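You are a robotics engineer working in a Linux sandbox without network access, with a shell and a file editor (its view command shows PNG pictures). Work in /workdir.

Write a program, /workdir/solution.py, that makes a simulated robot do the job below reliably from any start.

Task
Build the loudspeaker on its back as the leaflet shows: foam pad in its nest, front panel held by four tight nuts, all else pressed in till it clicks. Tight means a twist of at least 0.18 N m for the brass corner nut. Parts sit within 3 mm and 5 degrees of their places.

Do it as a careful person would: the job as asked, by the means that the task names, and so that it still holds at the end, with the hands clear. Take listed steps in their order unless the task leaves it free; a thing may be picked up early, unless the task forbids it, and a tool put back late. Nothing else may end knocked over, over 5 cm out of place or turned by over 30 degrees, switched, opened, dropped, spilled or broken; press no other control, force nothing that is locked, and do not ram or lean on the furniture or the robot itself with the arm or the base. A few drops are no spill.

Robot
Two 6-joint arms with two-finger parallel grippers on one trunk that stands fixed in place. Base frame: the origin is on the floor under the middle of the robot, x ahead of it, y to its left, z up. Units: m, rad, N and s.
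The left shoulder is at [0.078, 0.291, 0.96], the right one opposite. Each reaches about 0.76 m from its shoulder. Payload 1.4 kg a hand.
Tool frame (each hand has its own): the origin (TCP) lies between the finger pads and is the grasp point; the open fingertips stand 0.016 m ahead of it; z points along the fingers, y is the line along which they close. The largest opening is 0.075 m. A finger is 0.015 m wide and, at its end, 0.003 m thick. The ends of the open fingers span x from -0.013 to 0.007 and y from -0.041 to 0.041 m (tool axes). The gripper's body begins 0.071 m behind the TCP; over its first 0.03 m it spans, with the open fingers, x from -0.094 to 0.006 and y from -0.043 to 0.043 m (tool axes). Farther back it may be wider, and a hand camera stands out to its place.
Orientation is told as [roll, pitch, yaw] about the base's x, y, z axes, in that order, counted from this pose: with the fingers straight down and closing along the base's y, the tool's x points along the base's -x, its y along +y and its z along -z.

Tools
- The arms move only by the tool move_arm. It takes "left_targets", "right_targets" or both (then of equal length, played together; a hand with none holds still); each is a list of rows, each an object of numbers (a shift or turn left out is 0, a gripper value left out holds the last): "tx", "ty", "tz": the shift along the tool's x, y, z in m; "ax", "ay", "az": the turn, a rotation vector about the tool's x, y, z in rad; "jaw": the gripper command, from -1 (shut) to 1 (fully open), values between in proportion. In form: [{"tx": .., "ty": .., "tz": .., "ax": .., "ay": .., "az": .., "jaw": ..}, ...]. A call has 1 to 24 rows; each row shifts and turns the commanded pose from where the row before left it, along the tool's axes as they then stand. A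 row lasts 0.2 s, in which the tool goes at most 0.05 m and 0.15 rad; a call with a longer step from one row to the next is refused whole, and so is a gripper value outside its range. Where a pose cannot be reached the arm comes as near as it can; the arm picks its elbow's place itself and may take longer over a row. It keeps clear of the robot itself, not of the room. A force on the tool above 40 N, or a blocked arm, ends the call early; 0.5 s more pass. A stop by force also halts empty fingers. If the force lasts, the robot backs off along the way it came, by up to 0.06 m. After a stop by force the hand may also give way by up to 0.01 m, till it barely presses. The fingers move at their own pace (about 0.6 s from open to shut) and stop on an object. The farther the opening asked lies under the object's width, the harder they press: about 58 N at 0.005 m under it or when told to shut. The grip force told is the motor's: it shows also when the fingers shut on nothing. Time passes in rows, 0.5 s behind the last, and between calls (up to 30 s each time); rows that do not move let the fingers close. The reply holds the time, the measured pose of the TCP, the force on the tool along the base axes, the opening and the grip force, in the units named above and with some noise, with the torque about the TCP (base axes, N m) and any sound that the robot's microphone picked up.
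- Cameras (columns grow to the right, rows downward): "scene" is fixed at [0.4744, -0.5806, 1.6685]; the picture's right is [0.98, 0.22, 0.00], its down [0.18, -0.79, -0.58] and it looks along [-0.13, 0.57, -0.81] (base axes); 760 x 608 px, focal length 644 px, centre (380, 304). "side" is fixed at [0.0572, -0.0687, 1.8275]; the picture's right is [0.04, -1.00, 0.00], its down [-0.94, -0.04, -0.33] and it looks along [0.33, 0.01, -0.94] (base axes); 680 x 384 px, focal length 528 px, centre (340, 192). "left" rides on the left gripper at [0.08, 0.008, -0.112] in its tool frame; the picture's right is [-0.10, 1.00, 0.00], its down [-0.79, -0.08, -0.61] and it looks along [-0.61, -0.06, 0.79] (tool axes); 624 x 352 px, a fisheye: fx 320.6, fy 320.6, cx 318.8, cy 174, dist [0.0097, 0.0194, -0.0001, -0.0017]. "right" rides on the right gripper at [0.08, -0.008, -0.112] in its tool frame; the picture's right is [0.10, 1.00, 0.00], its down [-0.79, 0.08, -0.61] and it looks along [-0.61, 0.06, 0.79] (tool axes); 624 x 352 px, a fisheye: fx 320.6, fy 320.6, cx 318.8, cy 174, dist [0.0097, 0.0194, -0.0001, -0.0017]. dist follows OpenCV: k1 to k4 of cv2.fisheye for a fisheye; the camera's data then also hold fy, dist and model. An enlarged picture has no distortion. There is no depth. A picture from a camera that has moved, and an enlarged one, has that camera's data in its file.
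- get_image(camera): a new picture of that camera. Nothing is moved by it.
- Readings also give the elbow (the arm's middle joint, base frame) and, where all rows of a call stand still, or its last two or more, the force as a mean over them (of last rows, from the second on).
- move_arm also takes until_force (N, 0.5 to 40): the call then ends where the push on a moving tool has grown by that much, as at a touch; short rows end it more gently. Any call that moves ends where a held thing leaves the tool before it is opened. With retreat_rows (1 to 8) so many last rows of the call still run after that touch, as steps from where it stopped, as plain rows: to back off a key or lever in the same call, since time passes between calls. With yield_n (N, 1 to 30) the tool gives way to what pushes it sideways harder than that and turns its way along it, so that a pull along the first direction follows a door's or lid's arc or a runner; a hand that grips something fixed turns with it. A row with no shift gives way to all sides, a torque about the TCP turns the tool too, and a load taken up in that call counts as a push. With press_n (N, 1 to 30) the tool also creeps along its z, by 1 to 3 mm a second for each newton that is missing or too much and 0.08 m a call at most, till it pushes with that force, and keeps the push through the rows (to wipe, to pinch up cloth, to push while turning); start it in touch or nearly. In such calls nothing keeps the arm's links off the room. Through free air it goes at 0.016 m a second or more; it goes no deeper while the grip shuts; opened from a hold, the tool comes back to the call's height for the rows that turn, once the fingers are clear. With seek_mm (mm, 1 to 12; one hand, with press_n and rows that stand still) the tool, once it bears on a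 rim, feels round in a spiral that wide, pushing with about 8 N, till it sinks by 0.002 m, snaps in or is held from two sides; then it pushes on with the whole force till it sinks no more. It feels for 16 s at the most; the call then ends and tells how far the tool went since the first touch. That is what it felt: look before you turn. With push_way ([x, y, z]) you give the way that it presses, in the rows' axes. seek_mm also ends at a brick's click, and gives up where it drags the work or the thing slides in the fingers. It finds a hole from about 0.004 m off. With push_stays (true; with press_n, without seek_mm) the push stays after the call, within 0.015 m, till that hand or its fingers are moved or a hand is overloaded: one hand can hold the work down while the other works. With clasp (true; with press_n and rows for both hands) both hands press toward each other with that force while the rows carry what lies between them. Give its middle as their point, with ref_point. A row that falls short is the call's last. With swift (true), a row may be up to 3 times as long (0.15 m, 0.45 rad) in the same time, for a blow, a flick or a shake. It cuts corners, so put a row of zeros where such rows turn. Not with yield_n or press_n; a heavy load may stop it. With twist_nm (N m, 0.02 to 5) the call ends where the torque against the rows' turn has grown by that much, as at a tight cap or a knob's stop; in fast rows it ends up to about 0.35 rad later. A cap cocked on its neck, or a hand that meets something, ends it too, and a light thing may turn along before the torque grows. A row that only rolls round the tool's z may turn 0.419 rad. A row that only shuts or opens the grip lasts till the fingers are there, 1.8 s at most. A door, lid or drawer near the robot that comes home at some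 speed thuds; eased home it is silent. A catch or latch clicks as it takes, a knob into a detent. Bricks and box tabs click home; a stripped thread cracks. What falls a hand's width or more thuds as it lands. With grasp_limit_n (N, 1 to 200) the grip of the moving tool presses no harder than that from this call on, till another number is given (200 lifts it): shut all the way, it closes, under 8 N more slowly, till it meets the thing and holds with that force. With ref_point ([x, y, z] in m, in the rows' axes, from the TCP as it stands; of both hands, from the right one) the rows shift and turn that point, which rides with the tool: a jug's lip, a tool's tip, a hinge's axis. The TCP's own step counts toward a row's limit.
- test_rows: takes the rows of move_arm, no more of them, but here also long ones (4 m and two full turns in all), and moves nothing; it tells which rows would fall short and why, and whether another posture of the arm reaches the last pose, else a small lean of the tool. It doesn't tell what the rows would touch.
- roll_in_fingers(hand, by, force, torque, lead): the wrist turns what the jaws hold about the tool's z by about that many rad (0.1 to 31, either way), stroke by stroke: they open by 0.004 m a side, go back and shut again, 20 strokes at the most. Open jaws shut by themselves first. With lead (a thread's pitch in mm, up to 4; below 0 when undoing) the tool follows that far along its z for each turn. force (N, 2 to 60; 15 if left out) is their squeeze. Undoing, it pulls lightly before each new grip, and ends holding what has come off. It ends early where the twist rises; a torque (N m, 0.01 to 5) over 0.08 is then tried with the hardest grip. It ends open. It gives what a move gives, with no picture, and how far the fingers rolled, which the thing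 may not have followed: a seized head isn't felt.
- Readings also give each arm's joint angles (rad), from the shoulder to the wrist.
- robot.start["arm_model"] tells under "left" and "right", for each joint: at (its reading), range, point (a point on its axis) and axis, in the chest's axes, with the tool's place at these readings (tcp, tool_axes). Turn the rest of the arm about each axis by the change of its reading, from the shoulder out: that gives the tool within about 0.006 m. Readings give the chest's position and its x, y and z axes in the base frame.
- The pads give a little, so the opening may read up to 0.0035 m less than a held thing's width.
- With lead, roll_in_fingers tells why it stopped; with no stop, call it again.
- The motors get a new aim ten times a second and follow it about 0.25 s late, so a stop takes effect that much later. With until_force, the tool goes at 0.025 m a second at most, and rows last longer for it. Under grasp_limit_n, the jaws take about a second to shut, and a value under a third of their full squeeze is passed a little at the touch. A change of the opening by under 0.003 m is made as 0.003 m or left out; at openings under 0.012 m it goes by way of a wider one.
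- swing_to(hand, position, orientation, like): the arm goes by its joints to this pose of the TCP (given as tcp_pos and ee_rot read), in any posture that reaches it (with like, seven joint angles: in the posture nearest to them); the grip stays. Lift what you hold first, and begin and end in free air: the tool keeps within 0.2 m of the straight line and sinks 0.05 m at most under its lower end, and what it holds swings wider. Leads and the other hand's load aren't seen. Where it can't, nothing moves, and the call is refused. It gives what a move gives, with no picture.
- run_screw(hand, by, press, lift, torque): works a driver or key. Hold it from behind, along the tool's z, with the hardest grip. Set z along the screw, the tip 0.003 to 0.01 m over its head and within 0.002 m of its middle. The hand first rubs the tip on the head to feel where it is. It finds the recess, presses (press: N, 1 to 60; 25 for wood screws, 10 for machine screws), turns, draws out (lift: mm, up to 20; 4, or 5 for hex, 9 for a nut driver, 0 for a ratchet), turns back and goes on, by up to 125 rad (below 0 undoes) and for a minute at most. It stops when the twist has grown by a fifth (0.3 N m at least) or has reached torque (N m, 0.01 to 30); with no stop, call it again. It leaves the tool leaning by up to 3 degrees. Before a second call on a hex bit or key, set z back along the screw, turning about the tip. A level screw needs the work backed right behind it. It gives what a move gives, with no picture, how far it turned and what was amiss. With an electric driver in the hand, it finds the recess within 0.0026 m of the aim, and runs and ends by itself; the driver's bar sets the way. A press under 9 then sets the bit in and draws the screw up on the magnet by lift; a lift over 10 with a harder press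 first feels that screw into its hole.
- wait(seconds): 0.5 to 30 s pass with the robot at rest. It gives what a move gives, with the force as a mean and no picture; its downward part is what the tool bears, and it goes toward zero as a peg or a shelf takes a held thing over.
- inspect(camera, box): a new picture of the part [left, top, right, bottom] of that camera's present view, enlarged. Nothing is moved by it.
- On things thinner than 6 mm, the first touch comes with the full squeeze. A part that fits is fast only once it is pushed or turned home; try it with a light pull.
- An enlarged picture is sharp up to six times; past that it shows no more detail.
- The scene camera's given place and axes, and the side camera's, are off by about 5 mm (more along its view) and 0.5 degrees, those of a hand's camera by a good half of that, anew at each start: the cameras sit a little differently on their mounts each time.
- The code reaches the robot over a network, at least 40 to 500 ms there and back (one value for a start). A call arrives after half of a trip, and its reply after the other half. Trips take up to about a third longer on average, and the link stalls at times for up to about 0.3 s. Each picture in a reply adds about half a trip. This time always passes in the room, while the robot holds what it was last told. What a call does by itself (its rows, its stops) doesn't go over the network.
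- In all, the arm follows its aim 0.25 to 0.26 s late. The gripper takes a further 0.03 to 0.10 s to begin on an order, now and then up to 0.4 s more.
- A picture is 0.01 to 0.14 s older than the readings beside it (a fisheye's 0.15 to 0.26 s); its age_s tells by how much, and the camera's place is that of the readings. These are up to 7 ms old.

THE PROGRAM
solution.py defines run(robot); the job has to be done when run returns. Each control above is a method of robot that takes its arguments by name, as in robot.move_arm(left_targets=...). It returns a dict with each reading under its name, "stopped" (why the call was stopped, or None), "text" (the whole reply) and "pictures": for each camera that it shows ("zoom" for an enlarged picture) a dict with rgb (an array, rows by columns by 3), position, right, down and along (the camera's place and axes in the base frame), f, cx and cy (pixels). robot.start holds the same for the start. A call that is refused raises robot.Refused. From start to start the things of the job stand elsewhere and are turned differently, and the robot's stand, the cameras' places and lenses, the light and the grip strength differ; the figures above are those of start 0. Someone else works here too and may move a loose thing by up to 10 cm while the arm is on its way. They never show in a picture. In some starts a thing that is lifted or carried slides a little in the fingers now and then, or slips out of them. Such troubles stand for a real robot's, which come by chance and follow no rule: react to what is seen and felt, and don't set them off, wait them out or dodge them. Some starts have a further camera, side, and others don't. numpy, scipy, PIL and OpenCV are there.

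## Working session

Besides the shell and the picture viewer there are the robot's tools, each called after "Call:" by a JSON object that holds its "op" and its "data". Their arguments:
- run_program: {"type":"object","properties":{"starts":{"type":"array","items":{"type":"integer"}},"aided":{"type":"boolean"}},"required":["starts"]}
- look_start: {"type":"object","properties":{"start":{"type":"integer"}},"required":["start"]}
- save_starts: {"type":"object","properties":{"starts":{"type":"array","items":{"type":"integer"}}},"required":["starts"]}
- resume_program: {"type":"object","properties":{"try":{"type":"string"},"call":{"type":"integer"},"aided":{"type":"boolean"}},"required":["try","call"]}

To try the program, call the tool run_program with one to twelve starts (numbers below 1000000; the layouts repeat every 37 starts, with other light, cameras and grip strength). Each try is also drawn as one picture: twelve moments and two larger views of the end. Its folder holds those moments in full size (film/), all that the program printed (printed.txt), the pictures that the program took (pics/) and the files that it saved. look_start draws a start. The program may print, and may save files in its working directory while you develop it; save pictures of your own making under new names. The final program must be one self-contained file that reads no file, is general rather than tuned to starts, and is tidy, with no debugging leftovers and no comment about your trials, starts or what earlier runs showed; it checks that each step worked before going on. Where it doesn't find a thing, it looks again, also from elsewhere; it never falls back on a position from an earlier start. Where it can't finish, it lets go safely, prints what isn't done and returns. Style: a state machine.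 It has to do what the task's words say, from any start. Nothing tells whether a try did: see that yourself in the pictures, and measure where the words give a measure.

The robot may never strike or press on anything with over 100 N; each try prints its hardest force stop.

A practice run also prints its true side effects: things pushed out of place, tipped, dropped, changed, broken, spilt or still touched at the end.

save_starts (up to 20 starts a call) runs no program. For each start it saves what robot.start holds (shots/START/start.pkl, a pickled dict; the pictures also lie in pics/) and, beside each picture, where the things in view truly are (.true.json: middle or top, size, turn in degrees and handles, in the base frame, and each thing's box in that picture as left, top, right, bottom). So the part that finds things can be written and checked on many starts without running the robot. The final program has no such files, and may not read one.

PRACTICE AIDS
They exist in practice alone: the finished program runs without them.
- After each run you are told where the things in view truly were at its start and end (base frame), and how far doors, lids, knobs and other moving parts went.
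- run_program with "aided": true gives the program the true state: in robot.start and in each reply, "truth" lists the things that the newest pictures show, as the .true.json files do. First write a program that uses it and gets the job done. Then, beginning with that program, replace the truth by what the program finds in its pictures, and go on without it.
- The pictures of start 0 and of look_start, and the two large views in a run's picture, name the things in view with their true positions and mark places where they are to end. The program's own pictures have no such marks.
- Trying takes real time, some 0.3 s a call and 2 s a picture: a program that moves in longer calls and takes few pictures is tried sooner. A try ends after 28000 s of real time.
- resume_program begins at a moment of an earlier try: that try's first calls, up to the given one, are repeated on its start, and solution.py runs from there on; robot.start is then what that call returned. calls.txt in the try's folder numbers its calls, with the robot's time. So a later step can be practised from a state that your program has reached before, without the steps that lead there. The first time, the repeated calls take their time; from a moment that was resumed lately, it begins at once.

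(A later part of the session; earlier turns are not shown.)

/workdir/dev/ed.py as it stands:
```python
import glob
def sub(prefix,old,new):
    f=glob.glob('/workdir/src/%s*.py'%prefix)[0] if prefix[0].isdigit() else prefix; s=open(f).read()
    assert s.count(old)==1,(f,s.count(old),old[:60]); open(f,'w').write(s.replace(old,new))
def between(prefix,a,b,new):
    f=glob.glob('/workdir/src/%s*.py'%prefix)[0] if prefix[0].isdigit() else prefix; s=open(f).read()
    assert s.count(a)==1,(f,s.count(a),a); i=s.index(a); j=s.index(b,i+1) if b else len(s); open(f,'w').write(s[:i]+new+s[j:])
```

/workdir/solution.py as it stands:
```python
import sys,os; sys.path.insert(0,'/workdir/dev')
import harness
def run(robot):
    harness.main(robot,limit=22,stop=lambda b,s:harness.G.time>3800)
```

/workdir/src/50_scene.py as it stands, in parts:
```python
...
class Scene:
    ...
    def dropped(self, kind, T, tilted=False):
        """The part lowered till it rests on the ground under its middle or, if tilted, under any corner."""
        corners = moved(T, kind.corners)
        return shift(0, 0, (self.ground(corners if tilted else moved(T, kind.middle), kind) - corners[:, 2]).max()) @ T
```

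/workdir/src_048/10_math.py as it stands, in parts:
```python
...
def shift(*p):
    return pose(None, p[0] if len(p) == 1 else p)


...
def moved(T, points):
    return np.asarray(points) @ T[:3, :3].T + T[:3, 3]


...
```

```bash
cd /workdir && n=$(grep -n "INSERT tube c1011" runs/048_start135/log.txt | cut -d: -f1); sed -n "$((n-8)),$((n+32))p" runs/048_start135/log.txt | cut -c1-170; n=$(grep -n "INSERT tube c912" runs/048_start133/log.txt | cut -d: -f1); sed -n "$((n-7)),$((n+14))p" runs/048_start133/log.txt | cut -c1-170
```

```text
   see tube r 75/-10/0 0.57 moved [0.9 -0.8 -0.2] 0.6deg tilt 0 err [-2.7 0.9 -0.3] y144 t0 #201
PLAN tube c1004 t1892 u186 r3138
   plan tube right 2.3 final 76/-10/-0 -74/-10/0 G [0.8 0.0 44.0] open [52.0 52.0]
PICK tube c1004 t1892 u187 r3138
   see tube r 76/-10/-0 0.55 moved [-0.8 -1.2 -0.1] 0.1deg tilt 0 err [-1.9 2.1 -0.4] y144 t0 #202
   trim 76/-10/-0 [0.3 0.6 0.2] -> [0.3 0.6 0.2] 0 calls
   jaw 0 -> 27.2
   see tube r 76/-10/-0 0.42 moved [0.2 -0.1 -1.3] 3.2deg tilt 3 err [-1.6 3.1 1.9] y143 t0 #203
INSERT tube c1011 t1902 u187 r3149
   held 0.28 [0.6 0.3 -0.9 -1.4 27.2 0.1] w 27.2 err [-0.3 -0.7 2.6] y-7 t3 #204
   cabinet 0.71/418 [-1.3 1.2 -0.0] [-3.4 -1.1 -2.6] total [0.9 0.2 3.2] true [1.0 -1.0 -1570.8] #205
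   held 0.30 [0.1 -0.2 -0.2 0.5 4.6 0.1] w 27.2 err [0.7 -1.7 2.0] y-7 t5 #206
   cabinet 0.71/393 [-0.7 0.9 0.6] [-1.9 -2.0 1.2] total [0.4 0.9 4.4] true [1.0 -1.0 -1570.8] #207
   peck -75/-5/-0 [0.7 -1.4 27.6] lag [1.5 36.7 -3.4 11.7 10.3 -0.2]
   cabinet 0.70/377 [0.7 -0.4 0.2] [-1.2 -0.7 -1.7] total [1.0 0.4 2.8] true [1.0 -1.0 -1570.8] #208
   landed 0.44 off [-0.12 0.53 -1.9] tilt 0.9 Fz 1.4 #209
   peck -75/-5/-0 [0.7 -2.0 27.6] lag [2.9 34.1 0.6 8.1 13.8 0.4]
   cabinet 0.69/374 [0.3 -0.3 0.3] [-1.6 -0.1 -1.1] total [1.3 0.1 1.7] true [1.0 -1.0 -1570.8] #210
   landed 0.43 off [-0.60 0.03 -2.1] tilt 0.8 Fz 2.3 #211
   peck -75/-5/-0 [1.7 -0.4 27.3] lag [0.4 34.0 -0.9 15.0 12.5 -0.8]
   cabinet 0.69/377 [-0.7 0.8 0.0] [-2.1 -0.3 1.6] total [0.7 0.6 3.3] true [1.0 -1.0 -1570.8] #212
   landed 0.46 off [0.82 0.91 -2.2] tilt 0.5 Fz 2.0 #213
   peck -75/-5/-0 [0.7 -2.2 27.3] lag [1.1 32.7 2.4 8.4 10.9 -0.5]
   cabinet 0.69/384 [-0.1 0.2 0.2] [-2.3 -0.9 0.8] total [0.6 0.5 4.0] true [1.0 -1.0 -1570.8] #214
   landed 0.46 off [0.33 -0.60 -2.3] tilt 0.2 Fz 2.0 #215
   peck -75/-5/-0 [1.9 -1.1 27.2] lag [2.2 32.6 0.9 14.8 13.9 0.2]
   cabinet 0.69/385 [0.2 -0.2 0.1] [-1.6 -0.9 -1.3] total [0.9 0.2 2.7] true [1.0 -1.0 -1570.8] #216
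   landed 0.44 off [0.70 0.47 -2.4] tilt 0.4 Fz 1.4 #217
   peck -75/-5/-1 [-0.3 -3.1 27.5] lag [3.1 32.3 3.6 5.3 13.7 0.2]
   cabinet 0.69/389 [0.4 0.3 -0.0] [-0.9 -0.6 -0.8] total [1.3 0.4 1.9] true [1.0 -1.0 -1570.8] #218
   landed 0.45 off [-2.53 -2.05 -1.8] tilt 1.9 Fz 2.4 #219
   peck -75/-5/-1 [0.5 -1.7 27.3] lag [2.6 30.7 5.7 2.0 14.2 -1.6]
   cabinet 0.70/380 [0.1 0.2 0.2] [-1.0 -0.1 -0.2] total [1.4 0.5 1.7] true [1.0 -1.0 -1570.8] #220
   landed 0.46 off [-0.62 -0.25 -2.3] tilt 0.4 Fz 2.1 #221
   TROUBLE Trouble('the tube does not go in')
RECOVER tube c1033 t1939 u189 r3221
tube: the tube does not go in
   jaw 0 -> 27.2
INSERT tube c1037 t1945 u189 r3233
   held 0.32 [-0.3 0.1 -0.8 -3.9 -14.1 -0.4] w 27.2 err [1.0 -2.0 1.8] y-7 t7 #222
   cabinet 0.71/400 [-1.2 0.6 0.6] [-1.7 -0.9 2.6] total [0.3 0.9 4.3] true [1.0 -1.0 -1570.8] #223
PLAN tube c902 t1882 u152 r3104
   plan tube right 6.6 final 15/-26/0 104/60/0 G [-12.4 0.0 36.5] open [52.0 52.0]
PICK tube c902 t1882 u153 r3104
   see tube r 15/-25/0 0.43 moved [-1.2 0.1 -0.1] 0.6deg tilt 86 err [-0.0 1.6 -0.6] y-84 t86 #189
   trim 16/-25/-0 [-0.5 1.0 -0.3] -> [-0.1 0.8 -0.0] 1 calls
   jaw 0 -> 27.3
   see tube r 16/-25/-0 0.53 moved [0.4 0.3 -0.1] 0.7deg tilt 85 err [-0.3 1.0 -0.5] y-84 t86 #190
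INSERT tube c912 t1900 u153 r3123
   held 0.23 [-0.4 0.2 0.2 -2.8 -21.1 4.9] w 27.3 err [0.9 0.3 -0.3] y-53 t1 #191
   cabinet 0.55/531 [-0.6 2.4 1.0] [-1.3 3.4 -1.9] total [-0.5 0.9 -9.8] true [1.0 -1.0 -1570.8] #192
   held 0.72 [2.8 -0.5 -0.7 -27.6 180.6 41.5] w 27.3 err [-0.0 1.8 2.1] y-53 t2 #193
   cabinet 0.56/529 [-0.2 0.6 1.5] [1.1 4.0 2.4] total [-0.8 1.5 -7.4] true [1.0 -1.0 -1570.8] #194
   peck 105/60/0 [-1.1 -0.3 28.1] lag [0.7 35.4 0.3 10.2 19.9 0.3]
   cabinet 0.55/419 [0.7 -0.6 1.3] [0.6 4.0 0.3] total [-0.5 0.9 -7.0] true [1.0 -1.0 -1570.8] #195
   landed 0.38 off [-1.45 0.30 -1.7] tilt 9.3 Fz 1.8 #196
   peck 105/60/0 [0.2 -1.3 28.0] lag [2.0 34.1 3.1 3.3 21.1 3.2]
   cabinet 0.53/411 [0.6 -0.4 1.3] [-0.5 4.0 0.6] total [-0.2 0.4 -6.4] true [1.0 -1.0 -1570.8] #197
   landed 0.48 off [-0.59 -0.60 -1.8] tilt 9.4 Fz 3.0 #198
   peck 105/60/-0 [0.7 -1.2 28.1] lag [2.3 35.4 1.3 5.0 20.0 1.4]
   cabinet 0.53/417 [0.6 0.1 1.4] [0.1 4.3 -1.3] total [-0.1 0.5 -7.7] true [1.0 -1.0 -1570.8] #199
   landed 0.44 off [-0.25 -0.29 -1.8] tilt 9.2 Fz 2.5 #200
   peck 105/60/0 [0.1 -1.3 28.0] lag [2.1 36.7 -0.9 4.5 19.9 -0.5]
```

```bash
cd /workdir && f=runs/048_start136/log.txt; a=$(grep -n "^LOOK foam" $f | head -1 | cut -d: -f1); b=$(grep -n " panel c" $f | head -1 | cut -d: -f1); dev/sl 048_start136 $a $b | cut -c1-900
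```

```text
LOOK c177 see l120/-10/-0 .70 t0 e(-3.0 -0.5 1.8) t0#26 
PLAN c182 plan foam left 10.0 final -0/15/0 0/15/0 G [-13.2 0.0 29.1] open [72.0 61.0] 
PICK c182 see l0/14/-0 .62 t0 e(-4.6 -0.4 0.1) t0#27 trim -0/15/0 [2.9 0.2 6.2] -> [-0.5 -0.7 -0.4] 1 calls jaw 0 -> 45.2 
INSERT c191 cab.72(1.8 -0.2 0.2) cab.69(-1.1 -0.2 0.2) trim 0/15/-1 [-0.1 0.3 3.0] -> [1.0 -2.1 3.7] 6 calls lower [0.1 -2.5 7.7] r(-0.3 -2.0 7.4|2.0) r(-0.3 -1.7 7.4|3.1) r(-0.0 -1.7 7.4|1.6) r(-0.3 -0.3 6.9|4.2) r(0.2 -0.0 7.2|3.4) r(1.4 -0.4 7.5|3.2) r(0.7 0.7 7.2|4.0) r(-2.6 -5.5 6.7|3.5) r(-0.2 -2.0 6.9|1.6) r(-0.9 -1.4 6.7|2.4) r(0.6 -1.7 7.1|2.8) r(-1.0 0.5 6.0|5.1) r(0.0 -2.0 6.6|3.3) r(0.6 -1.4 7.1|2.2) r(-0.8 -0.4 6.7|4.0) r(0.6 -2.9 6.7|4.6) r(0.3 -1.7 6.5|3.8) r(-1.4 -1.3 6.4|5.4) r(0.8 -1.6 6.7|3.6) r(-1.6 1.0 5.9|3.4) r(0.6 -1.4 6.4|5.4) r(0.7 -0.7 6.7|2.9) r(-1.2 -0.3 6.6|4.3) r(1.8 -0.9 6.7|6.1) TROUBLE Trouble('the foam does not go in') 
RECOVER c228 jaw 0 -> 35.3 
INSERT c232 cab.73(-0.2 0.2 -0.3) cab.71(-0.4 0.6 -0.3) trim 0/14/-1 [1.1 -0.2 6.2] -> [0.9 -1.9 5.9] 6 calls lower [-1.6 -2.0 9.2] r(-1.2 -1.4 9.0|4.3) r(-0.6 -1.0 8.9|3.9) r(-0.5 -0.8 9.0|3.6) r(-0.6 -0.1 8.5|6.0) r(-0.6 -0.7 9.1|2.8) r(-0.6 -1.0 9.3|4.6) r(-0.7 -0.3 8.7|5.0) r(-1.0 -2.0 8.7|5.0) r(-0.6 -0.6 9.0|3.9) r(-2.5 0.3 8.6|3.2) r(-0.5 -0.9 9.0|3.9) r(1.1 9.8 4.6|7.5) TROUBLE Trouble('the foam does not go in') 
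RECOVER c255 jaw 0 -> 35.9 
INSERT c259 cab.72(0.5 -0.3 -0.0) cab.70(-0.4 0.2 -0.2) trim 0/14/-1 [1.0 1.1 4.0] -> [1.7 -1.0 5.0] 5 calls lower [-0.1 -0.5 5.7] r(-0.2 0.2 5.4|3.3) r(-0.7 0.3 5.1|4.3) r(-0.7 -0.3 4.8|3.9) r(-1.7 -1.4 3.8|5.6) r(-1.6 -1.3 4.0|4.0) r(-0.6 -0.8 4.2|3.3) r(-0.5 2.3 3.6|3.4) r(-0.5 0.4 3.7|4.8) r(2.8 3.1 4.1|3.6) r(-0.4 0.2 3.7|2.1) r(0.9 1.0 3.7|4.7) r(-2.5 2.5 2.6|6.4) in [-2.5 2.5 2.6] r(0.5 1.8 3.9|2.5) r(0.2 1.6 3.7|4.0) r(0.6 1.7 3.8|4.7) r(-0.5 -0.2 3.2|5.8) r(-0.6 0.8 3.4|6.0) r(0.9 1.1 3.5|3.4) r(-1.1 2.0 3.1|3.6) r(-0.2 -0.8 3.1|6.6) r(0.2 0.9 3.3|4.4) r(-0.4 1.5 3.3|6.5) r(0.7 0.6 3.2|5.1) r(-1.8 2.4 2.4|6.1) TROUBLE Trouble('the foam does not go in') 
RECOVER c294 jaw 0 -> 36.3 
SET_DOWN c298 lower [209.4 327.0 -5.9] lower [210.3 326.6 -5.9] jaw 72 -> 72.0 
LOOK c308 see l15/26/0 .56 t1 e(0.4 0.5 2.1) t0#34 
PLAN c312 plan foam left 7.7 relay to [-90.0 293.6 26.1] 0/20/1 90/20/0 G [-16.4 0.0 26.1] open [72.0 72.0] 
PICK c312 see l0/20/1 .58 t1 e(-2.9 -0.3 -0.4) t0#35 trim -0/19/1 [3.7 -0.6 1.7] -> [2.5 0.7 1.2] 3 calls jaw 0 -> 40.9 
SET_DOWN c322 lower [36.1 308.3 -7.9] lower [36.1 307.7 -7.7] jaw 72 -> 72.4 
LOOK c332 see l120/-10/-0 .66 t0 e(-0.5 0.9 1.7) t0#36 
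PLAN c336 plan foam left 3.3 final -91/5/-0 0/5/0 G [-1.9 0.0 26.9] open [72.0 61.0] 
PICK c336 see l-91/5/0 .65 t0 e(-1.0 0.6 0.8) t0#37 trim -91/5/-0 [1.3 0.4 -0.1] -> [1.0 -0.1 1.1] 3 calls jaw 0 -> 43.5 
INSERT c348 cab.62(0.9 0.1 0.1) cab.56(0.4 0.7 -1.8) trim 0/6/0 [1.2 -2.7 9.1] -> [2.3 -1.6 5.8] 3 calls lower [-1.6 1.2 1.7] in [-1.6 1.2 1.7] in [0.1 0.7 1.0] p3(-0.5 0.3 -0.3) jaw 61 -> 60.4 
CHECK c364 cab.67(-1.0 -0.1 -0.8) see l75/-1/-0 .74 t2 e(0.4 -3.1 4.4) t0#41 
PRESS c369 see l0/5/-0 .80 t2 e(0.2 -1.1 2.6) t0#42 trim 0/5/-1 [1.3 0.3 4.7] -> [1.0 -0.9 5.4] 3 calls p3(-0.4 3.6 22.0) p6(0.1 4.9 18.2) 
CHECK c382 cab.64(-0.2 -0.1 0.7) see l-0/-1/-0 .65 t1 e(-1.9 -1.5 3.3) t0#44 
LOOK c385 
```

```bash
cd /workdir && f=runs/048_start122/log.txt; a=$(grep -n "^LOOK crossover" $f | head -1 | cut -d: -f1); b=$(grep -n "^INSERT crossover" $f | head -1 | cut -d: -f1); dev/sl 048_start122 $a $b | cut -c1-420
```

```text
LOOK c53 see r-105/-10/-0 .60 t87 e(-2.2 0.1 1.2) t86#1 
PLAN c56 plan tube right 4.3 relay to [-101.8 -443.1 28.4] -82/42/0 -120/-45/0 G [3.5 0.0 38.9] open [52.0 52.0] 
PICK c56 see r-82/41/0 .66 t85 e(-2.8 1.1 1.9) t86#2 trim -82/41/0 [-1.6 -0.4 -0.8] -> [-1.6 -0.4 -0.8] 0 calls jaw 0 -> 27.4 see r-82/41/1 .82 t86 e(-1.8 1.5 1.4) t86#3 
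SET_DOWN c65 held.81 e(-3.0 0.1 1.7) t1#4 jaw 52 -> 52.2 
SLIDE c74 cab.68(1.8 -0.9 0.4) cab.66(2.2 -0.4 0.4) 
LOOK c96 cab.77(0.1 -0.2 -0.4) see l120/-10/0 .62 t147 e(0.7 -2.1 17.6) t0#8 
PLAN c102 plan crossover left 2.2 relay to [-90.1 291.5 31.5] -88/-18/2 90/15/0 G [0.0 18.5 -3.5] open [66.0 66.0] 
PICK c102 see l-88/-18/2 .37 t147 e(1.5 -3.5 17.6) t0#9 trim -87/-18/4 [0.1 -0.4 -0.6] -> [0.1 -0.4 -0.6] 0 calls jaw 0 -> 33.4 TROUBLE Lost('the fingers missed the crossover') 
RECOVER c110 jaw 45 -> 45.3 
SEARCH c114 search crossover 8 0.40[-143.4 382.4 4.1] 0.29[-144.4 348.5 14.4] 
LOOK c127 see l-90/-10/0 .53 t180 e(2.6 -0.6 10.9) t0#10 
PLAN c130 plan crossover left 4.6 relay to [-90.1 293.3 38.3] 86/-35/0 90/44/-0 G [-0.0 -2.6 -3.5] open [66.0 66.0] 
PICK c130 see l86/-35/0 .59 t180 e(1.8 -0.2 10.9) t0#11 trim 87/-35/0 [1.3 0.9 0.2] -> [0.1 0.4 1.8] 2 calls jaw 0 -> 25.1 TROUBLE Lost('the fingers missed the crossover') 
RECOVER c139 jaw 37 -> 37.0 
SEARCH c143 search crossover 8 0.38[-143.5 382.7 4.2] 0.29[-147.4 348.9 14.2] 
LOOK c156 see l120/-10/-0 .61 t147 e(-0.1 -2.2 17.2) t0#12 
PLAN c159 plan crossover left 2.3 relay to [-90.1 293.4 32.1] 84/18/-0 -90/-15/0 G [-0.0 16.6 -4.1] open [66.0 66.0] 
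PICK c159 see l84/18/-0 .27 t147 e(-0.1 -2.2 17.2) t0#13 
LOOK c163 
SEARCH c163 search crossover 24 0.34[-143.0 384.0 4.6] 0.30[-144.3 371.0 19.2] 0.13[-157.0 447.0 1.6] 
LOOK c208 see l-90/-10/0 .63 t180 e(2.3 -1.2 10.8) t0#14 
PLAN c211 plan crossover left 4.5 relay to [-90.1 295.7 40.2] 84/45/-0 -90/-34/-0 G [0.0 -4.9 -1.5] open [66.0 66.0] 
PICK c211 see l84/44/0 .22 t180 e(2.3 -1.2 10.8) t0#15 trim 84/44/0 [-0.4 -1.2 -0.6] -> [-0.2 -0.4 -0.2] 1 calls jaw 0 -> 43.0 see l84/45/-0 .20 t180 e(2.3 -1.1 10.8) t0#16 
SET_DOWN c221 held.52 e(-1.2 -11.2 3.6) t78#17 jaw 66 -> 66.0 
LOOK c230 see l-90/-10/-0 .53 t174 e(2.9 -5.4 -4.1) t150#18 
PLAN c233 plan crossover left 5.0 relay to [-90.1 293.3 38.3] 91/-41/-1 90/44/-0 G [-0.0 -2.6 -3.5] open [66.0 66.0] 
PICK c233 see l90/-40/-1 .54 t174 e(0.3 -1.7 -4.0) t150#19 trim 89/-41/0 [2.7 1.8 1.2] -> [0.8 -0.1 -0.0] 1 calls jaw 0 -> 43.2 see l89/-41/0 .57 t172 e(2.1 0.3 -1.7) t151#20 
SET_DOWN c243 held.82 e(0.1 6.1 2.4) t123#21 jaw 66 -> 66.2 
LOOK c252 see l-90/-10/-0 .67 t101 e(0.6 -0.0 0.2) t101#22 
PLAN c256 plan crossover left 5.6 relay to [-83.2 310.0 25.1] 86/-41/0 -0/60/0 G [-0.0 6.8 25.1] open [50.0 50.0] 
PICK c256 see l86/-41/-0 .66 t101 e(-1.0 -0.7 -0.0) t101#23 trim 86/-40/-0 [0.7 -0.4 1.5] -> [-0.1 -0.1 0.0] 3 calls jaw 0 -> 27.8 see l86/-40/-0 .67 t100 e(-1.2 -0.9 -0.2) t101#24 
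SET_DOWN c268 held.71 e(4.5 0.2 0.6) t2#25 jaw 50 -> 49.9 
LOOK c277 see l-90/-10/-0 .59 t0 e(1.1 -0.6 1.2) t0#26 
PLAN c281 plan crossover left 4.4 final -40/25/-0 51/25/0 G [-5.6 9.3 30.2] open [50.0 39.0] 
PICK c281 see l-40/25/0 .69 t0 e(1.6 -0.7 0.3) t0#27 trim -39/25/-0 [0.8 -0.7 0.3] -> [0.8 -0.7 0.3] 0 calls jaw 0 -> 27.8 see l-39/25/-0 .68 t0 e(2.1 -0.8 0.1) t0#28 
INSERT c290 
```

```bash
cd /workdir && cat src/55_find.py
```

```text
# ---------------------------------------------------------------- finding things in pictures

BINS, UNSEEN, OUTLINE_ERROR = 8, 0.25, 0.15 * MM
# Colours as log(red / green) and log(blue / green), with their spread.
GREY, BLUE, DARK_GREEN = (0.02, -0.03, 0.11), (-0.4, 0.55, 0.3), (-0.85, -0.6, 0.3)
BRASS, YELLOW, PALE_YELLOW = (0.17, -0.85, 0.28), (0.12, -0.9, 0.17), (0.07, -0.59, 0.12)
GLARE, WOOD, GROUND = (0.02, -0.2, 0.14), (0.25, -0.5, 0.25), [(-0.27, -0.28, 0.12), (0.42, -0.65, 0.2)]
# What a part shows, however it is turned: rings (radius and height in mm) and the colours to be seen there.
LOOKS = {"crossover": [(19, 4, [DARK_GREEN, GREY]), (10, 4, [DARK_GREEN, GREY]), (26, 4, [DARK_GREEN])],
         "capacitor": [(3, 8, [BLUE])], "foam": [(17, 22, [PALE_YELLOW])], "panel": [(60, 23, [GREY])],
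         "nut": [(7, 10, [BRASS, PALE_YELLOW, GLARE])], "tube": [(7, 14, [GREY])], "tweeter": [(16, 20, [GREY])],
         "woofer": [(25, 42, [YELLOW]), (45, 44, [GREY])], "ring": [(46.5, 8, [GREY])],
         "cabinet": [(45, 10, [WOOD, GREY])]}


def hue(rgb):
    rgb = rgb.astype(np.float32) + 6
    return np.log(rgb[..., [0, 2]] / rgb[..., [1]])


def edge_field(view):
    """For each direction and pixel: how plainly an edge with that normal passes within a pixel."""
    image = view.level(1)
    gx, gy = (cv2.Sobel(image, cv2.CV_32F, *order) / 4 for order in ((1, 0), (0, 1)))
    xx, yy, xy = (gx * gx).sum(2), (gy * gy).sum(2), (gx * gy).sum(2)
    contrast = (xx + yy) / (cv2.blur(np.linalg.norm(image, axis=2), (5, 5)) + 60) ** 2
    strength, angle = contrast / (contrast + 0.1 ** 2), np.arctan2(2 * xy, xx - yy) / 2
    field = np.array([strength * np.cos(angle - k * np.pi / BINS) ** 12 for k in range(BINS)], np.float32)
    for layer in field:
        layer[:] = np.maximum(layer - cv2.blur(layer, (9, 9)) / 2, 0)
        layer[:] = cv2.GaussianBlur(cv2.dilate(layer, np.ones((3, 3))), (0, 0), 1)
    field[:, view.free == 0] = field[:, [0, -1]] = field[:, :, [0, -1]] = UNSEEN
    return field


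def agreement(view, field, parts, offsets, blockers=(), spacing=5):
    """How well the parts' outlines lie on edges, for each offset of the parts."""
    points, tangents = outlines(view, parts, spacing)
    seen = clear_of(view.eye, points, parts, blockers)
    if seen.sum() < 8:
        return np.full(len(offsets), UNSEEN)
    points, tangents = points[seen], tangents[seen]
    dx, dy = (view.project(points + 1e-4 * tangents) - view.project(points)).T
    bins = np.round(np.arctan2(dx, -dy) / np.pi * BINS).astype(int) % BINS
    a, b = (((points - view.eye) @ view.T[:3, :3]).T.astype(np.float32), (offsets @ view.T[:3, :3]).T.astype(np.float32))
    scale = np.float32(view.f) / np.maximum(a[2] + b[2][:, None], 0.01)
    u, v = (np.clip((a[k] + b[k][:, None]) * scale + np.float32(view.centre[k] + 0.5), 0, field.shape[2 - k] - 1).astype(int)
            for k in (0, 1))
    return field[bins, v, u].mean(1)


def find_board(views, kinds, tilt):
    """The pose of the board with the cabinet and the panel on it, and how well it fits the best view."""
    def parts(T):
        return [(board_shape(), T), (kinds["cabinet"].shape, T), (kinds["panel"].shape, T @ shift(np.array(PANEL_REST) * MM))]

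    middle, best = np.array([0.43, 0, 0.77]), (0.0, None)
    offsets = grid(np.arange(-0.2, 0.2, 0.01), np.arange(-0.22, 0.22, 0.01), (-0.04, -0.02, 0, 0.02, 0.04))
    for view in views:
        small = view.cut(middle, 0.7, 0.005)
        field = edge_field(small)
        turned = [shift(middle) @ spin(yaw * DEG) for yaw in range(-24, 25, 3)]
        worth = np.array([agreement(small, field, parts(T), offsets, spacing=6) for T in turned])
        for _ in range(3):
            i, j = np.unravel_index(worth.argmax(), worth.shape)
            worth[:, np.linalg.norm(offsets - offsets[j], axis=1) < 0.045] = 0
            T = shift(offsets[j]) @ turned[i]
            found = fit([view], parts(T), T[:3, 3], spreads(np.diag([0.008, 0.008, 0.015]), np.diag([tilt, tilt, 0.03])))
            T = found.move @ T
            if found.count > 100 and found.score > best[0]:
                best = found.score, shift(T[:3, 3]) @ spin(yaw_of(T))
        view.blurred.clear()
    return best


def likeness(views, kind, spots, blockers, on_board, on_panel):
    """For each spot: how plainly the views show the part's colours there, and the board, table or pale panel round about."""
    total, seen, rings = np.zeros(len(spots)), np.full(len(spots), 0.5), LOOKS[kind.name]
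    for view in views:
        index = np.flatnonzero(unhidden(view, spots + rings[0][1] * MM * Z, [], blockers))
        image = cv2.GaussianBlur(view.rgb, (0, 0), 1)
        colours, light = hue(image), np.log(image.mean(2) + 6)
        if on_board[index].sum() > 200:
            cast = np.median(sampled(colours, view.project(spots[index[on_board[index]]])[None])[0], 0) - GROUND[0][:2]
            colours -= cast * (np.abs(cast).max() < 0.22)

        def like(hues):
            return np.max([np.exp(-0.5 * ((colours - np.float32(h[:2])) ** 2).sum(2) / h[2] ** 2) for h in hues], 0)

        def ring(radius, height):
            pixels = view.project(spots[index, None] + (radius * around(8) + height * Z) * MM)
            return tuple(np.moveaxis(np.clip(pixels[..., ::-1] + 0.5, 0, np.array(light.shape) - 1).astype(int), -1, 0))

        likes, inner, outer = [like(hues) for _, _, hues in rings], ring(*rings[0][:2]), ring(kind.reach / MM + 16, 0)
        own = np.prod([some[ring(*r[:2])].mean(1) for some, r in zip(likes, rings)], 0) ** (1 / len(rings))
        darker = np.clip((np.median(light[outer], 1) - np.median(light[inner], 1)) / 0.5, 0, 0.6)
        apart = np.maximum(own - 0.7 * np.median(likes[0][outer], 1), 0) * np.minimum(like(GROUND)[outer].mean(1) / 0.5, 1)
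        total[index] += np.where(on_panel[index], own * darker, apart)
        seen[index] += 1
    return total / seen


def rests(kind, how):
    """The poses, about its middle, in which a part may rest: level, tilted by something under it, or tumbled."""
    count = int(2 * np.pi * kind.size / 0.006)
    yaws = spin(np.arange(count) * 2 * np.pi / count)
    standing = yaws[:count // kind.turns + 1] if kind.turns else yaws[:1]
    if how == "tumbled":
        poses, tilts = [], kind.tumbles
    elif how == "tilted":
        angles = (18,) if kind.name in ("crossover", "foam") else (18, 38)
        poses = [pose(turn(axis * angle * DEG)) @ T for axis in around(8) for angle in angles for T in standing]
        tilts = [Y * (kind.lying + angle * DEG) for angle in (-18, 18) if kind.lying]
    else:
        poses, tilts = list(standing) + [pose(turn(X * np.pi))] * (kind.name == "tube"), [Y * kind.lying] * bool(kind.lying)
    return [T @ shift(-kind.middle) for T in poses + [T @ pose(turn(tilt)) for T in yaws for tilt in tilts]]


Sighting = namedtuple("Sighting", "T score")


def refine(views, kind, T, blockers, size, lift=0.0007, tilt=0.01):
    """Fits a part near a pose, within about these spreads."""
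    middle = moved(T, kind.middle)
    twists = spreads(np.diag([size, size, lift]), np.diag([tilt, tilt, min(size / kind.reach, 0.15)]))
    found = fit([view.cut(middle, kind.size + 4 * size + 0.004) for view in views], [(kind.shape, T)], middle, twists, blockers)
    return Sighting(found.move @ T, min(found.score, 1.6 * found.weakest) if found.count > 20 else 0.0)


def track(view, thing, blockers, pivot, shifts, turns):
    """Fits a part that may have moved by these spreads (one in each row) or, if that fits plainly better, by more."""
    part = view.cut(thing.middle, thing.kind.size + 0.025)
    near, far = (fit([part], [thing.part], pivot, spreads(scale * shifts, scale * turns), blockers) for scale in (1, 4))
    found, scale = (far, 4) if far.score > near.score + 0.05 and far.count > 0.8 * near.count else (near, 1)
    # A part's apparent size tells its distance only roughly, so what was known before counts along the line of sight.
    sight, firmness = thing.middle - view.eye, np.linalg.inv(scale ** 2 * shifts.T @ shifts)
    step = moved(found.move, pivot) - pivot
    back = sight @ firmness @ step / (sight @ firmness @ sight + (thing.kind.size / OUTLINE_ERROR) ** 2)
    return Sighting(shift(-back * sight) @ found.move @ thing.T, found.score if found.count > 15 else 0.0)


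def shows_blue(view, kind, T, blockers):
    """Whether the capacitor's blue sleeve is to be seen at this pose."""
    points = moved(T, kind.middle + 0.87 * (kind.corners - kind.middle))
    blue = hue(sampled(view.level(1), view.project(points)[None]))[0, :, 1] > 0.08
    seen = unhidden(view, points, [], blockers)
    return (blue & seen).sum() >= 0.1 * seen.sum()


def silver_end(view, capacitor, blockers):
    """Evidence that the capacitor's top end is the silver one (above 0) or the plain blue one (below 0)."""
    evidence = 0.0
    for sign, z in ((1, 32), (-1, 0)):
        points = moved(capacitor.T, (np.vstack([2 * around(4), 4 * around(8)]) + z * Z) * MM)
        facing = sign * capacitor.T[:3, 2] @ unit(view.eye - points.mean(0))
        if facing > 0.5 and unhidden(view, points, [], blockers).mean() > 0.9:
            blue = np.median(hue(sampled(view.level(1), view.project(points)[None])) @ (-0.5, 1))
            evidence += sign * min(2.5 * (facing - 0.45), 1) * np.clip((0.07 - blue) / 0.12, -1, 1)
    return evidence


def locate(views, scene, kind, spot, blockers, hows, enough=0.6):
    """The best pose of a part that rests near a spot, however it is turned."""
    radius = min(0.009 + 0.3 * kind.size, 0.03)
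    small = [view.cut(spot + 0.015 * Z, kind.size + radius + 0.006, 0.0008) for view in views]
    fields = [edge_field(view) for view in small]
    steps = np.arange(-radius, radius + 1e-4, 0.002)
    offsets, best = grid(steps, steps), Sighting(None, 0.0)
    for how in (how for how in hows if how != "tumbled" or kind.tumbles):
        poses = [scene.dropped(kind, shift(spot) @ T, how == "tilted") for T in rests(kind, how)]
        worth = np.array([sum(agreement(view, field, [(kind.shape, T)], offsets, blockers)
                              for view, field in zip(small, fields)) for T in poses])
        for i in np.argsort(-worth.max(1))[:3]:
            T = scene.dropped(kind, shift(offsets[worth[i].argmax()]) @ poses[i], how == "tilted")
            found = [refine(views, kind, T, blockers, 0.002, 0.0015 if hows == ["level"] else 0.0007)]
            if hows != ["level"]:
                loose = refine(views, kind, found[0].T, blockers, 0.002, 0.004, 0.15)
                found += [loose._replace(score=loose.score - 0.04)] * bool(tilt_of(loose.T) * kind.reach > 0.003)
            found = [Sighting(T, score - 0.08 * (kind.name == "nut" and tilt_of(T) > 0.2)) for T, score in found]
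            best = max(best, *found, key=lambda sighting: sighting.score)
        if best.score > enough:
            break
    return best


def best_views(views, spot, blockers, count):
    """The views from different places that show most of the surroundings of a spot, the sharpest first."""
    points, chosen = spot + 0.012 * Z + 0.022 * around(8), []
    worth = [unhidden(view, points, [], blockers).mean() ** 3 * min(view.f / np.linalg.norm(view.eye - spot), 2000)
             * unit(view.eye - spot)[2] for view in views]
    for i in np.argsort(worth)[::-1]:
        if worth[i] > 100 and all(np.linalg.norm(views[i].eye - other.eye) > 0.03 for other in chosen):
            chosen.append(views[i])
    return chosen[:count]


def distinct(kind, sightings):
    """The sightings of different parts, the likeliest first."""
    kept = []
    for sighting in sorted(sightings, key=lambda s: -s.score):
        if all(np.linalg.norm(moved(sighting.T, kind.middle) - moved(other.T, kind.middle)) > 0.018 for other in kept):
            kept.append(sighting)
    return kept


def search(views, scene, kind, wanted, others):
    """Looks all over the table for so many parts of a kind; the likeliest come first."""
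    blockers = [thing.part for thing in others]
    spots = moved(scene.board, grid(np.arange(-0.26, 0.27, 0.005), np.arange(-0.56, 0.56, 0.005)))
    spots[:, 2] = scene.ground(spots, kind)
    relief = Relief(scene.board, blockers + [scene.leaflet])
    on_panel = (spots[:, 2] > scene.board[2, 3] + 0.02) & (kind is not scene.panel.kind)
    free = (relief.height(spots, 3) < spots[:, 2] + 0.003) & ~(on_panel & (relief.height(spots) < spots[:, 2] - 0.003))
    free &= ~scene.in_wood(spots, kind)
    spots, found = spots[free], []
    colour = likeness(views, kind, spots, blockers, np.abs(spots[:, 2] - scene.board[2, 3]) < 0.001, on_panel[free])
    unsearched = colour.copy()
    for _ in range(3 * wanted + 6):
        spot = spots[unsearched.argmax()]
        chosen = best_views(views, spot, blockers, 3)
        if unsearched.max() < max(0.06, 0.2 * colour.max()):
            break
        unsearched[np.linalg.norm(spots - spot, axis=1) < max(0.014, kind.reach / 2)] = 0
        T, score = locate(chosen, scene, kind, spot, blockers, ["level", "tilted", "tumbled"], 0.35) if chosen else (None, 0)
        if score > 0.25 and not scene.in_wood(moved(T, kind.middle), kind):
            off = np.linalg.norm((spots - moved(T, kind.middle))[:, :2], axis=1)
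            unsearched[off < kind.size] = 0
            found.append(Sighting(T, (score + colour[off < 0.007].max(initial=0)) / 2))
    return distinct(kind, found)
```

```bash
cd /workdir/dev && python3 - <<'E'
from ed import *
between('50','    def dropped(self',None,'''    def dropped(self, kind, T, tilted=False):
        """The part lowered till it rests on the ground under its middle third or, if tilted, under any corner."""
        corners, middle = moved(T, kind.corners), moved(T, kind.middle)
        ground = self.ground(corners, kind) if tilted else self.ground(middle + (corners - middle) / 3, kind).max()
        return shift(0, 0, (ground - corners[:, 2]).max()) @ T
''')
E
cd ..; f=runs/048_start121/log.txt; a=$(grep -n "^LOOK foam" $f | head -1 | cut -d: -f1); b=$(grep -n "^INSERT foam" $f | head -1 | cut -d: -f1); dev/sl 048_start121 $a $b | cut -c1-220; f=runs/048_start135/log.txt; a=$(grep -n "^LOOK capac" $f | head -1 | cut -d: -f1); b=$(grep -n "^LOOK foam" $f | head -1 | cut -d: -f1); dev/sl 048_start135 $a $b | cut -c1-220
```

```text
LOOK c176 see l-121/-10/1 .76 t1 e(-4.2 1.1 0.9) t0#27 
PLAN c181 plan foam left 10.4 final -0/10/1 -0/10/0 G [18.0 -0.0 28.1] open [72.0 61.0] 
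PICK c181 see l-1/11/1 .69 t1 e(-4.6 0.3 0.3) t0#28 trim -1/10/0 [1.1 -0.6 1.3] -> [1.1 -0.6 1.3] 0 calls jaw 0 -> 44.5 
INSERT c189 

LOOK c116 see l120/-10/-0 .06 t90 e(197.3 94.4 -0.1) t90#12 see l-105/-1/0 .15 t90 e(197.3 94.4 -0.1) t90#13 
SEARCH c125 search capacitor 8 
SEARCH c137 search capacitor 26 0.70[239.6 473.4 -2.5] 
LOOK c189 silver 0.00 see l15/26/-0 .74 t90 e(-0.2 -0.3 -0.4) t90#14 silver 0.36 see l-30/44/0 .76 t90 e(0.3 0.6 -0.4) t90#15 silver 0.00 see l60/44/-0 .75 t90 e(1.0 0.3 -0.4) t90#16 
PLAN c200 plan failed no way to take the capacitor to its place 
LOOK c200 silver 0.00 see l15/26/-0 .73 t90 e(-0.2 1.1 -0.2) t90#17 silver 0.47 see l-30/44/0 .77 t90 e(0.1 0.8 -0.1) t90#18 
PLAN c208 plan capacitor left 7.1 relay to [31.4 448.6 9.5] 11/45/0 -45/-0/0 G [2.0 12.0 16.0] open [54.0 54.0] 
PICK c208 silver 0.00 see l11/45/0 .76 t90 e(-0.2 0.7 -0.4) t90#19 trim 11/45/1 [1.5 0.7 3.0] -> [1.5 0.5 1.6] 3 calls jaw 0 -> 32.6 silver 0.00 see l12/45/1 .71 t90 e(-1.5 2.3 -0.4) t91#20 
SET_DOWN c220 held.86 e(0.3 0.9 0.2) t97#21 lower [-10.0 462.5 -10.0] lower [-9.9 462.3 -10.0] jaw 54 -> 54.5 
LOOK c231 silver 0.00 see l-90/-10/0 .67 t90 e(0.1 1.0 -0.5) t90#22 
PLAN c234 plan capacitor left 4.8 relay to [-27.0 457.0 22.6] 49/45/0 135/-45/0 G [9.9 0.0 33.1] open [38.0 38.0] 
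PICK c234 silver 1.00 see l49/44/0 .64 t90 e(1.1 -0.4 -0.7) t90#23 trim 49/45/0 [-0.9 -1.0 0.3] -> [0.2 0.6 1.6] 1 calls jaw 0 -> 14.2 silver 1.00 see l50/46/0 .70 t90 e(0.4 0.1 -0.9) t90#24 
SET_DOWN c244 held.80 e(0.6 3.0 0.2) t1#25 jaw 38 -> 38.2 
LOOK c253 silver 1.00 see l-75/-10/-0 .69 t0 e(0.4 0.6 -0.9) t0#26 
PLAN c258 plan capacitor left 2.7 final 15/20/0 -75/20/0 G [-7.9 0.0 30.9] open [38.0 38.0] 
PICK c258 silver 0.65 see l15/20/0 .68 t0 e(0.8 1.2 -0.8) t0#27 trim 15/20/-0 [0.1 0.3 0.3] -> [0.1 0.3 0.3] 0 calls jaw 0 -> 14.5 silver 0.21 see l15/20/-0 .72 t1 e(1.8 0.4 -0.9) t0#28 
INSERT c267 held.83 e(-0.5 1.2 1.8) t1#29 cab.58(1.2 -0.2 -0.2) held.81 e(-0.1 0.9 1.6) t2#31 cab.55(0.2 0.5 -0.2) peck -75/20/-1 [-0.1 -0.5 0.6] lag [-1.2 27.7 4.5 16.0 8.4 -2.3] cab.59(-0.1 -0.5 -0.1) landed 0.00 off [
CHECK c285 
LOOK c285 
```

```bash
cd /workdir && cp solution.py dev/stub.py && cat build.py && python3 build.py && cd dev && python3 names.py | grep -v "unused local"; cd ..; head -50 solution.py; tail -5 solution.py; nproc
```

```text
import glob
text = "".join(open(f).read() for f in sorted(glob.glob("/workdir/src/*.py")))
open("/workdir/solution.py", "w").write(text)
print(len(text.splitlines()), "lines")
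2596 lines
unused: ['run']
unused methods: ['survey', 'choose', 'slide', 'search', 'plan', 'check', 'stance', 'screw', 'tighten', 'recover', 'finish']
long lines: []
"""Builds the loudspeaker of the leaflet with two arms and their hand cameras."""
import re
from collections import namedtuple
from contextlib import suppress
from copy import copy
from enum import Enum
from functools import cached_property

import cv2
import numpy as np
from scipy.ndimage import gaussian_filter1d, maximum_filter1d
from scipy.spatial import ConvexHull
from scipy.spatial.transform import Rotation

MM = 1e-3
DEG = np.pi / 180
X, Y, Z = np.eye(3)
FINGERS_DOWN = np.diag([-1.0, 1.0, -1.0])
RNG = np.random.default_rng(0)


class Trouble(Exception):
    """A step did not work as it should; the state machine decides what follows."""


class Lost(Trouble):
    """A part is not where it was thought to be."""


class Askew(Trouble):
    """A part has turned too far in the fingers to go into its seat."""


class NoWay(Trouble):
    """No hand can take a part to its place."""


class Stopped(Trouble):
    """The robot ended a move early."""


class OutOfReach(Stopped):
    """The arm could not take a pose."""


# ---------------------------------------------------------------- poses

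def turn(vector):
    """Rotation matrices of one or many rotation vectors."""
    vector = np.asarray(vector, float)
        return State.DONE


def run(robot):
    Builder(robot).run()
2
```

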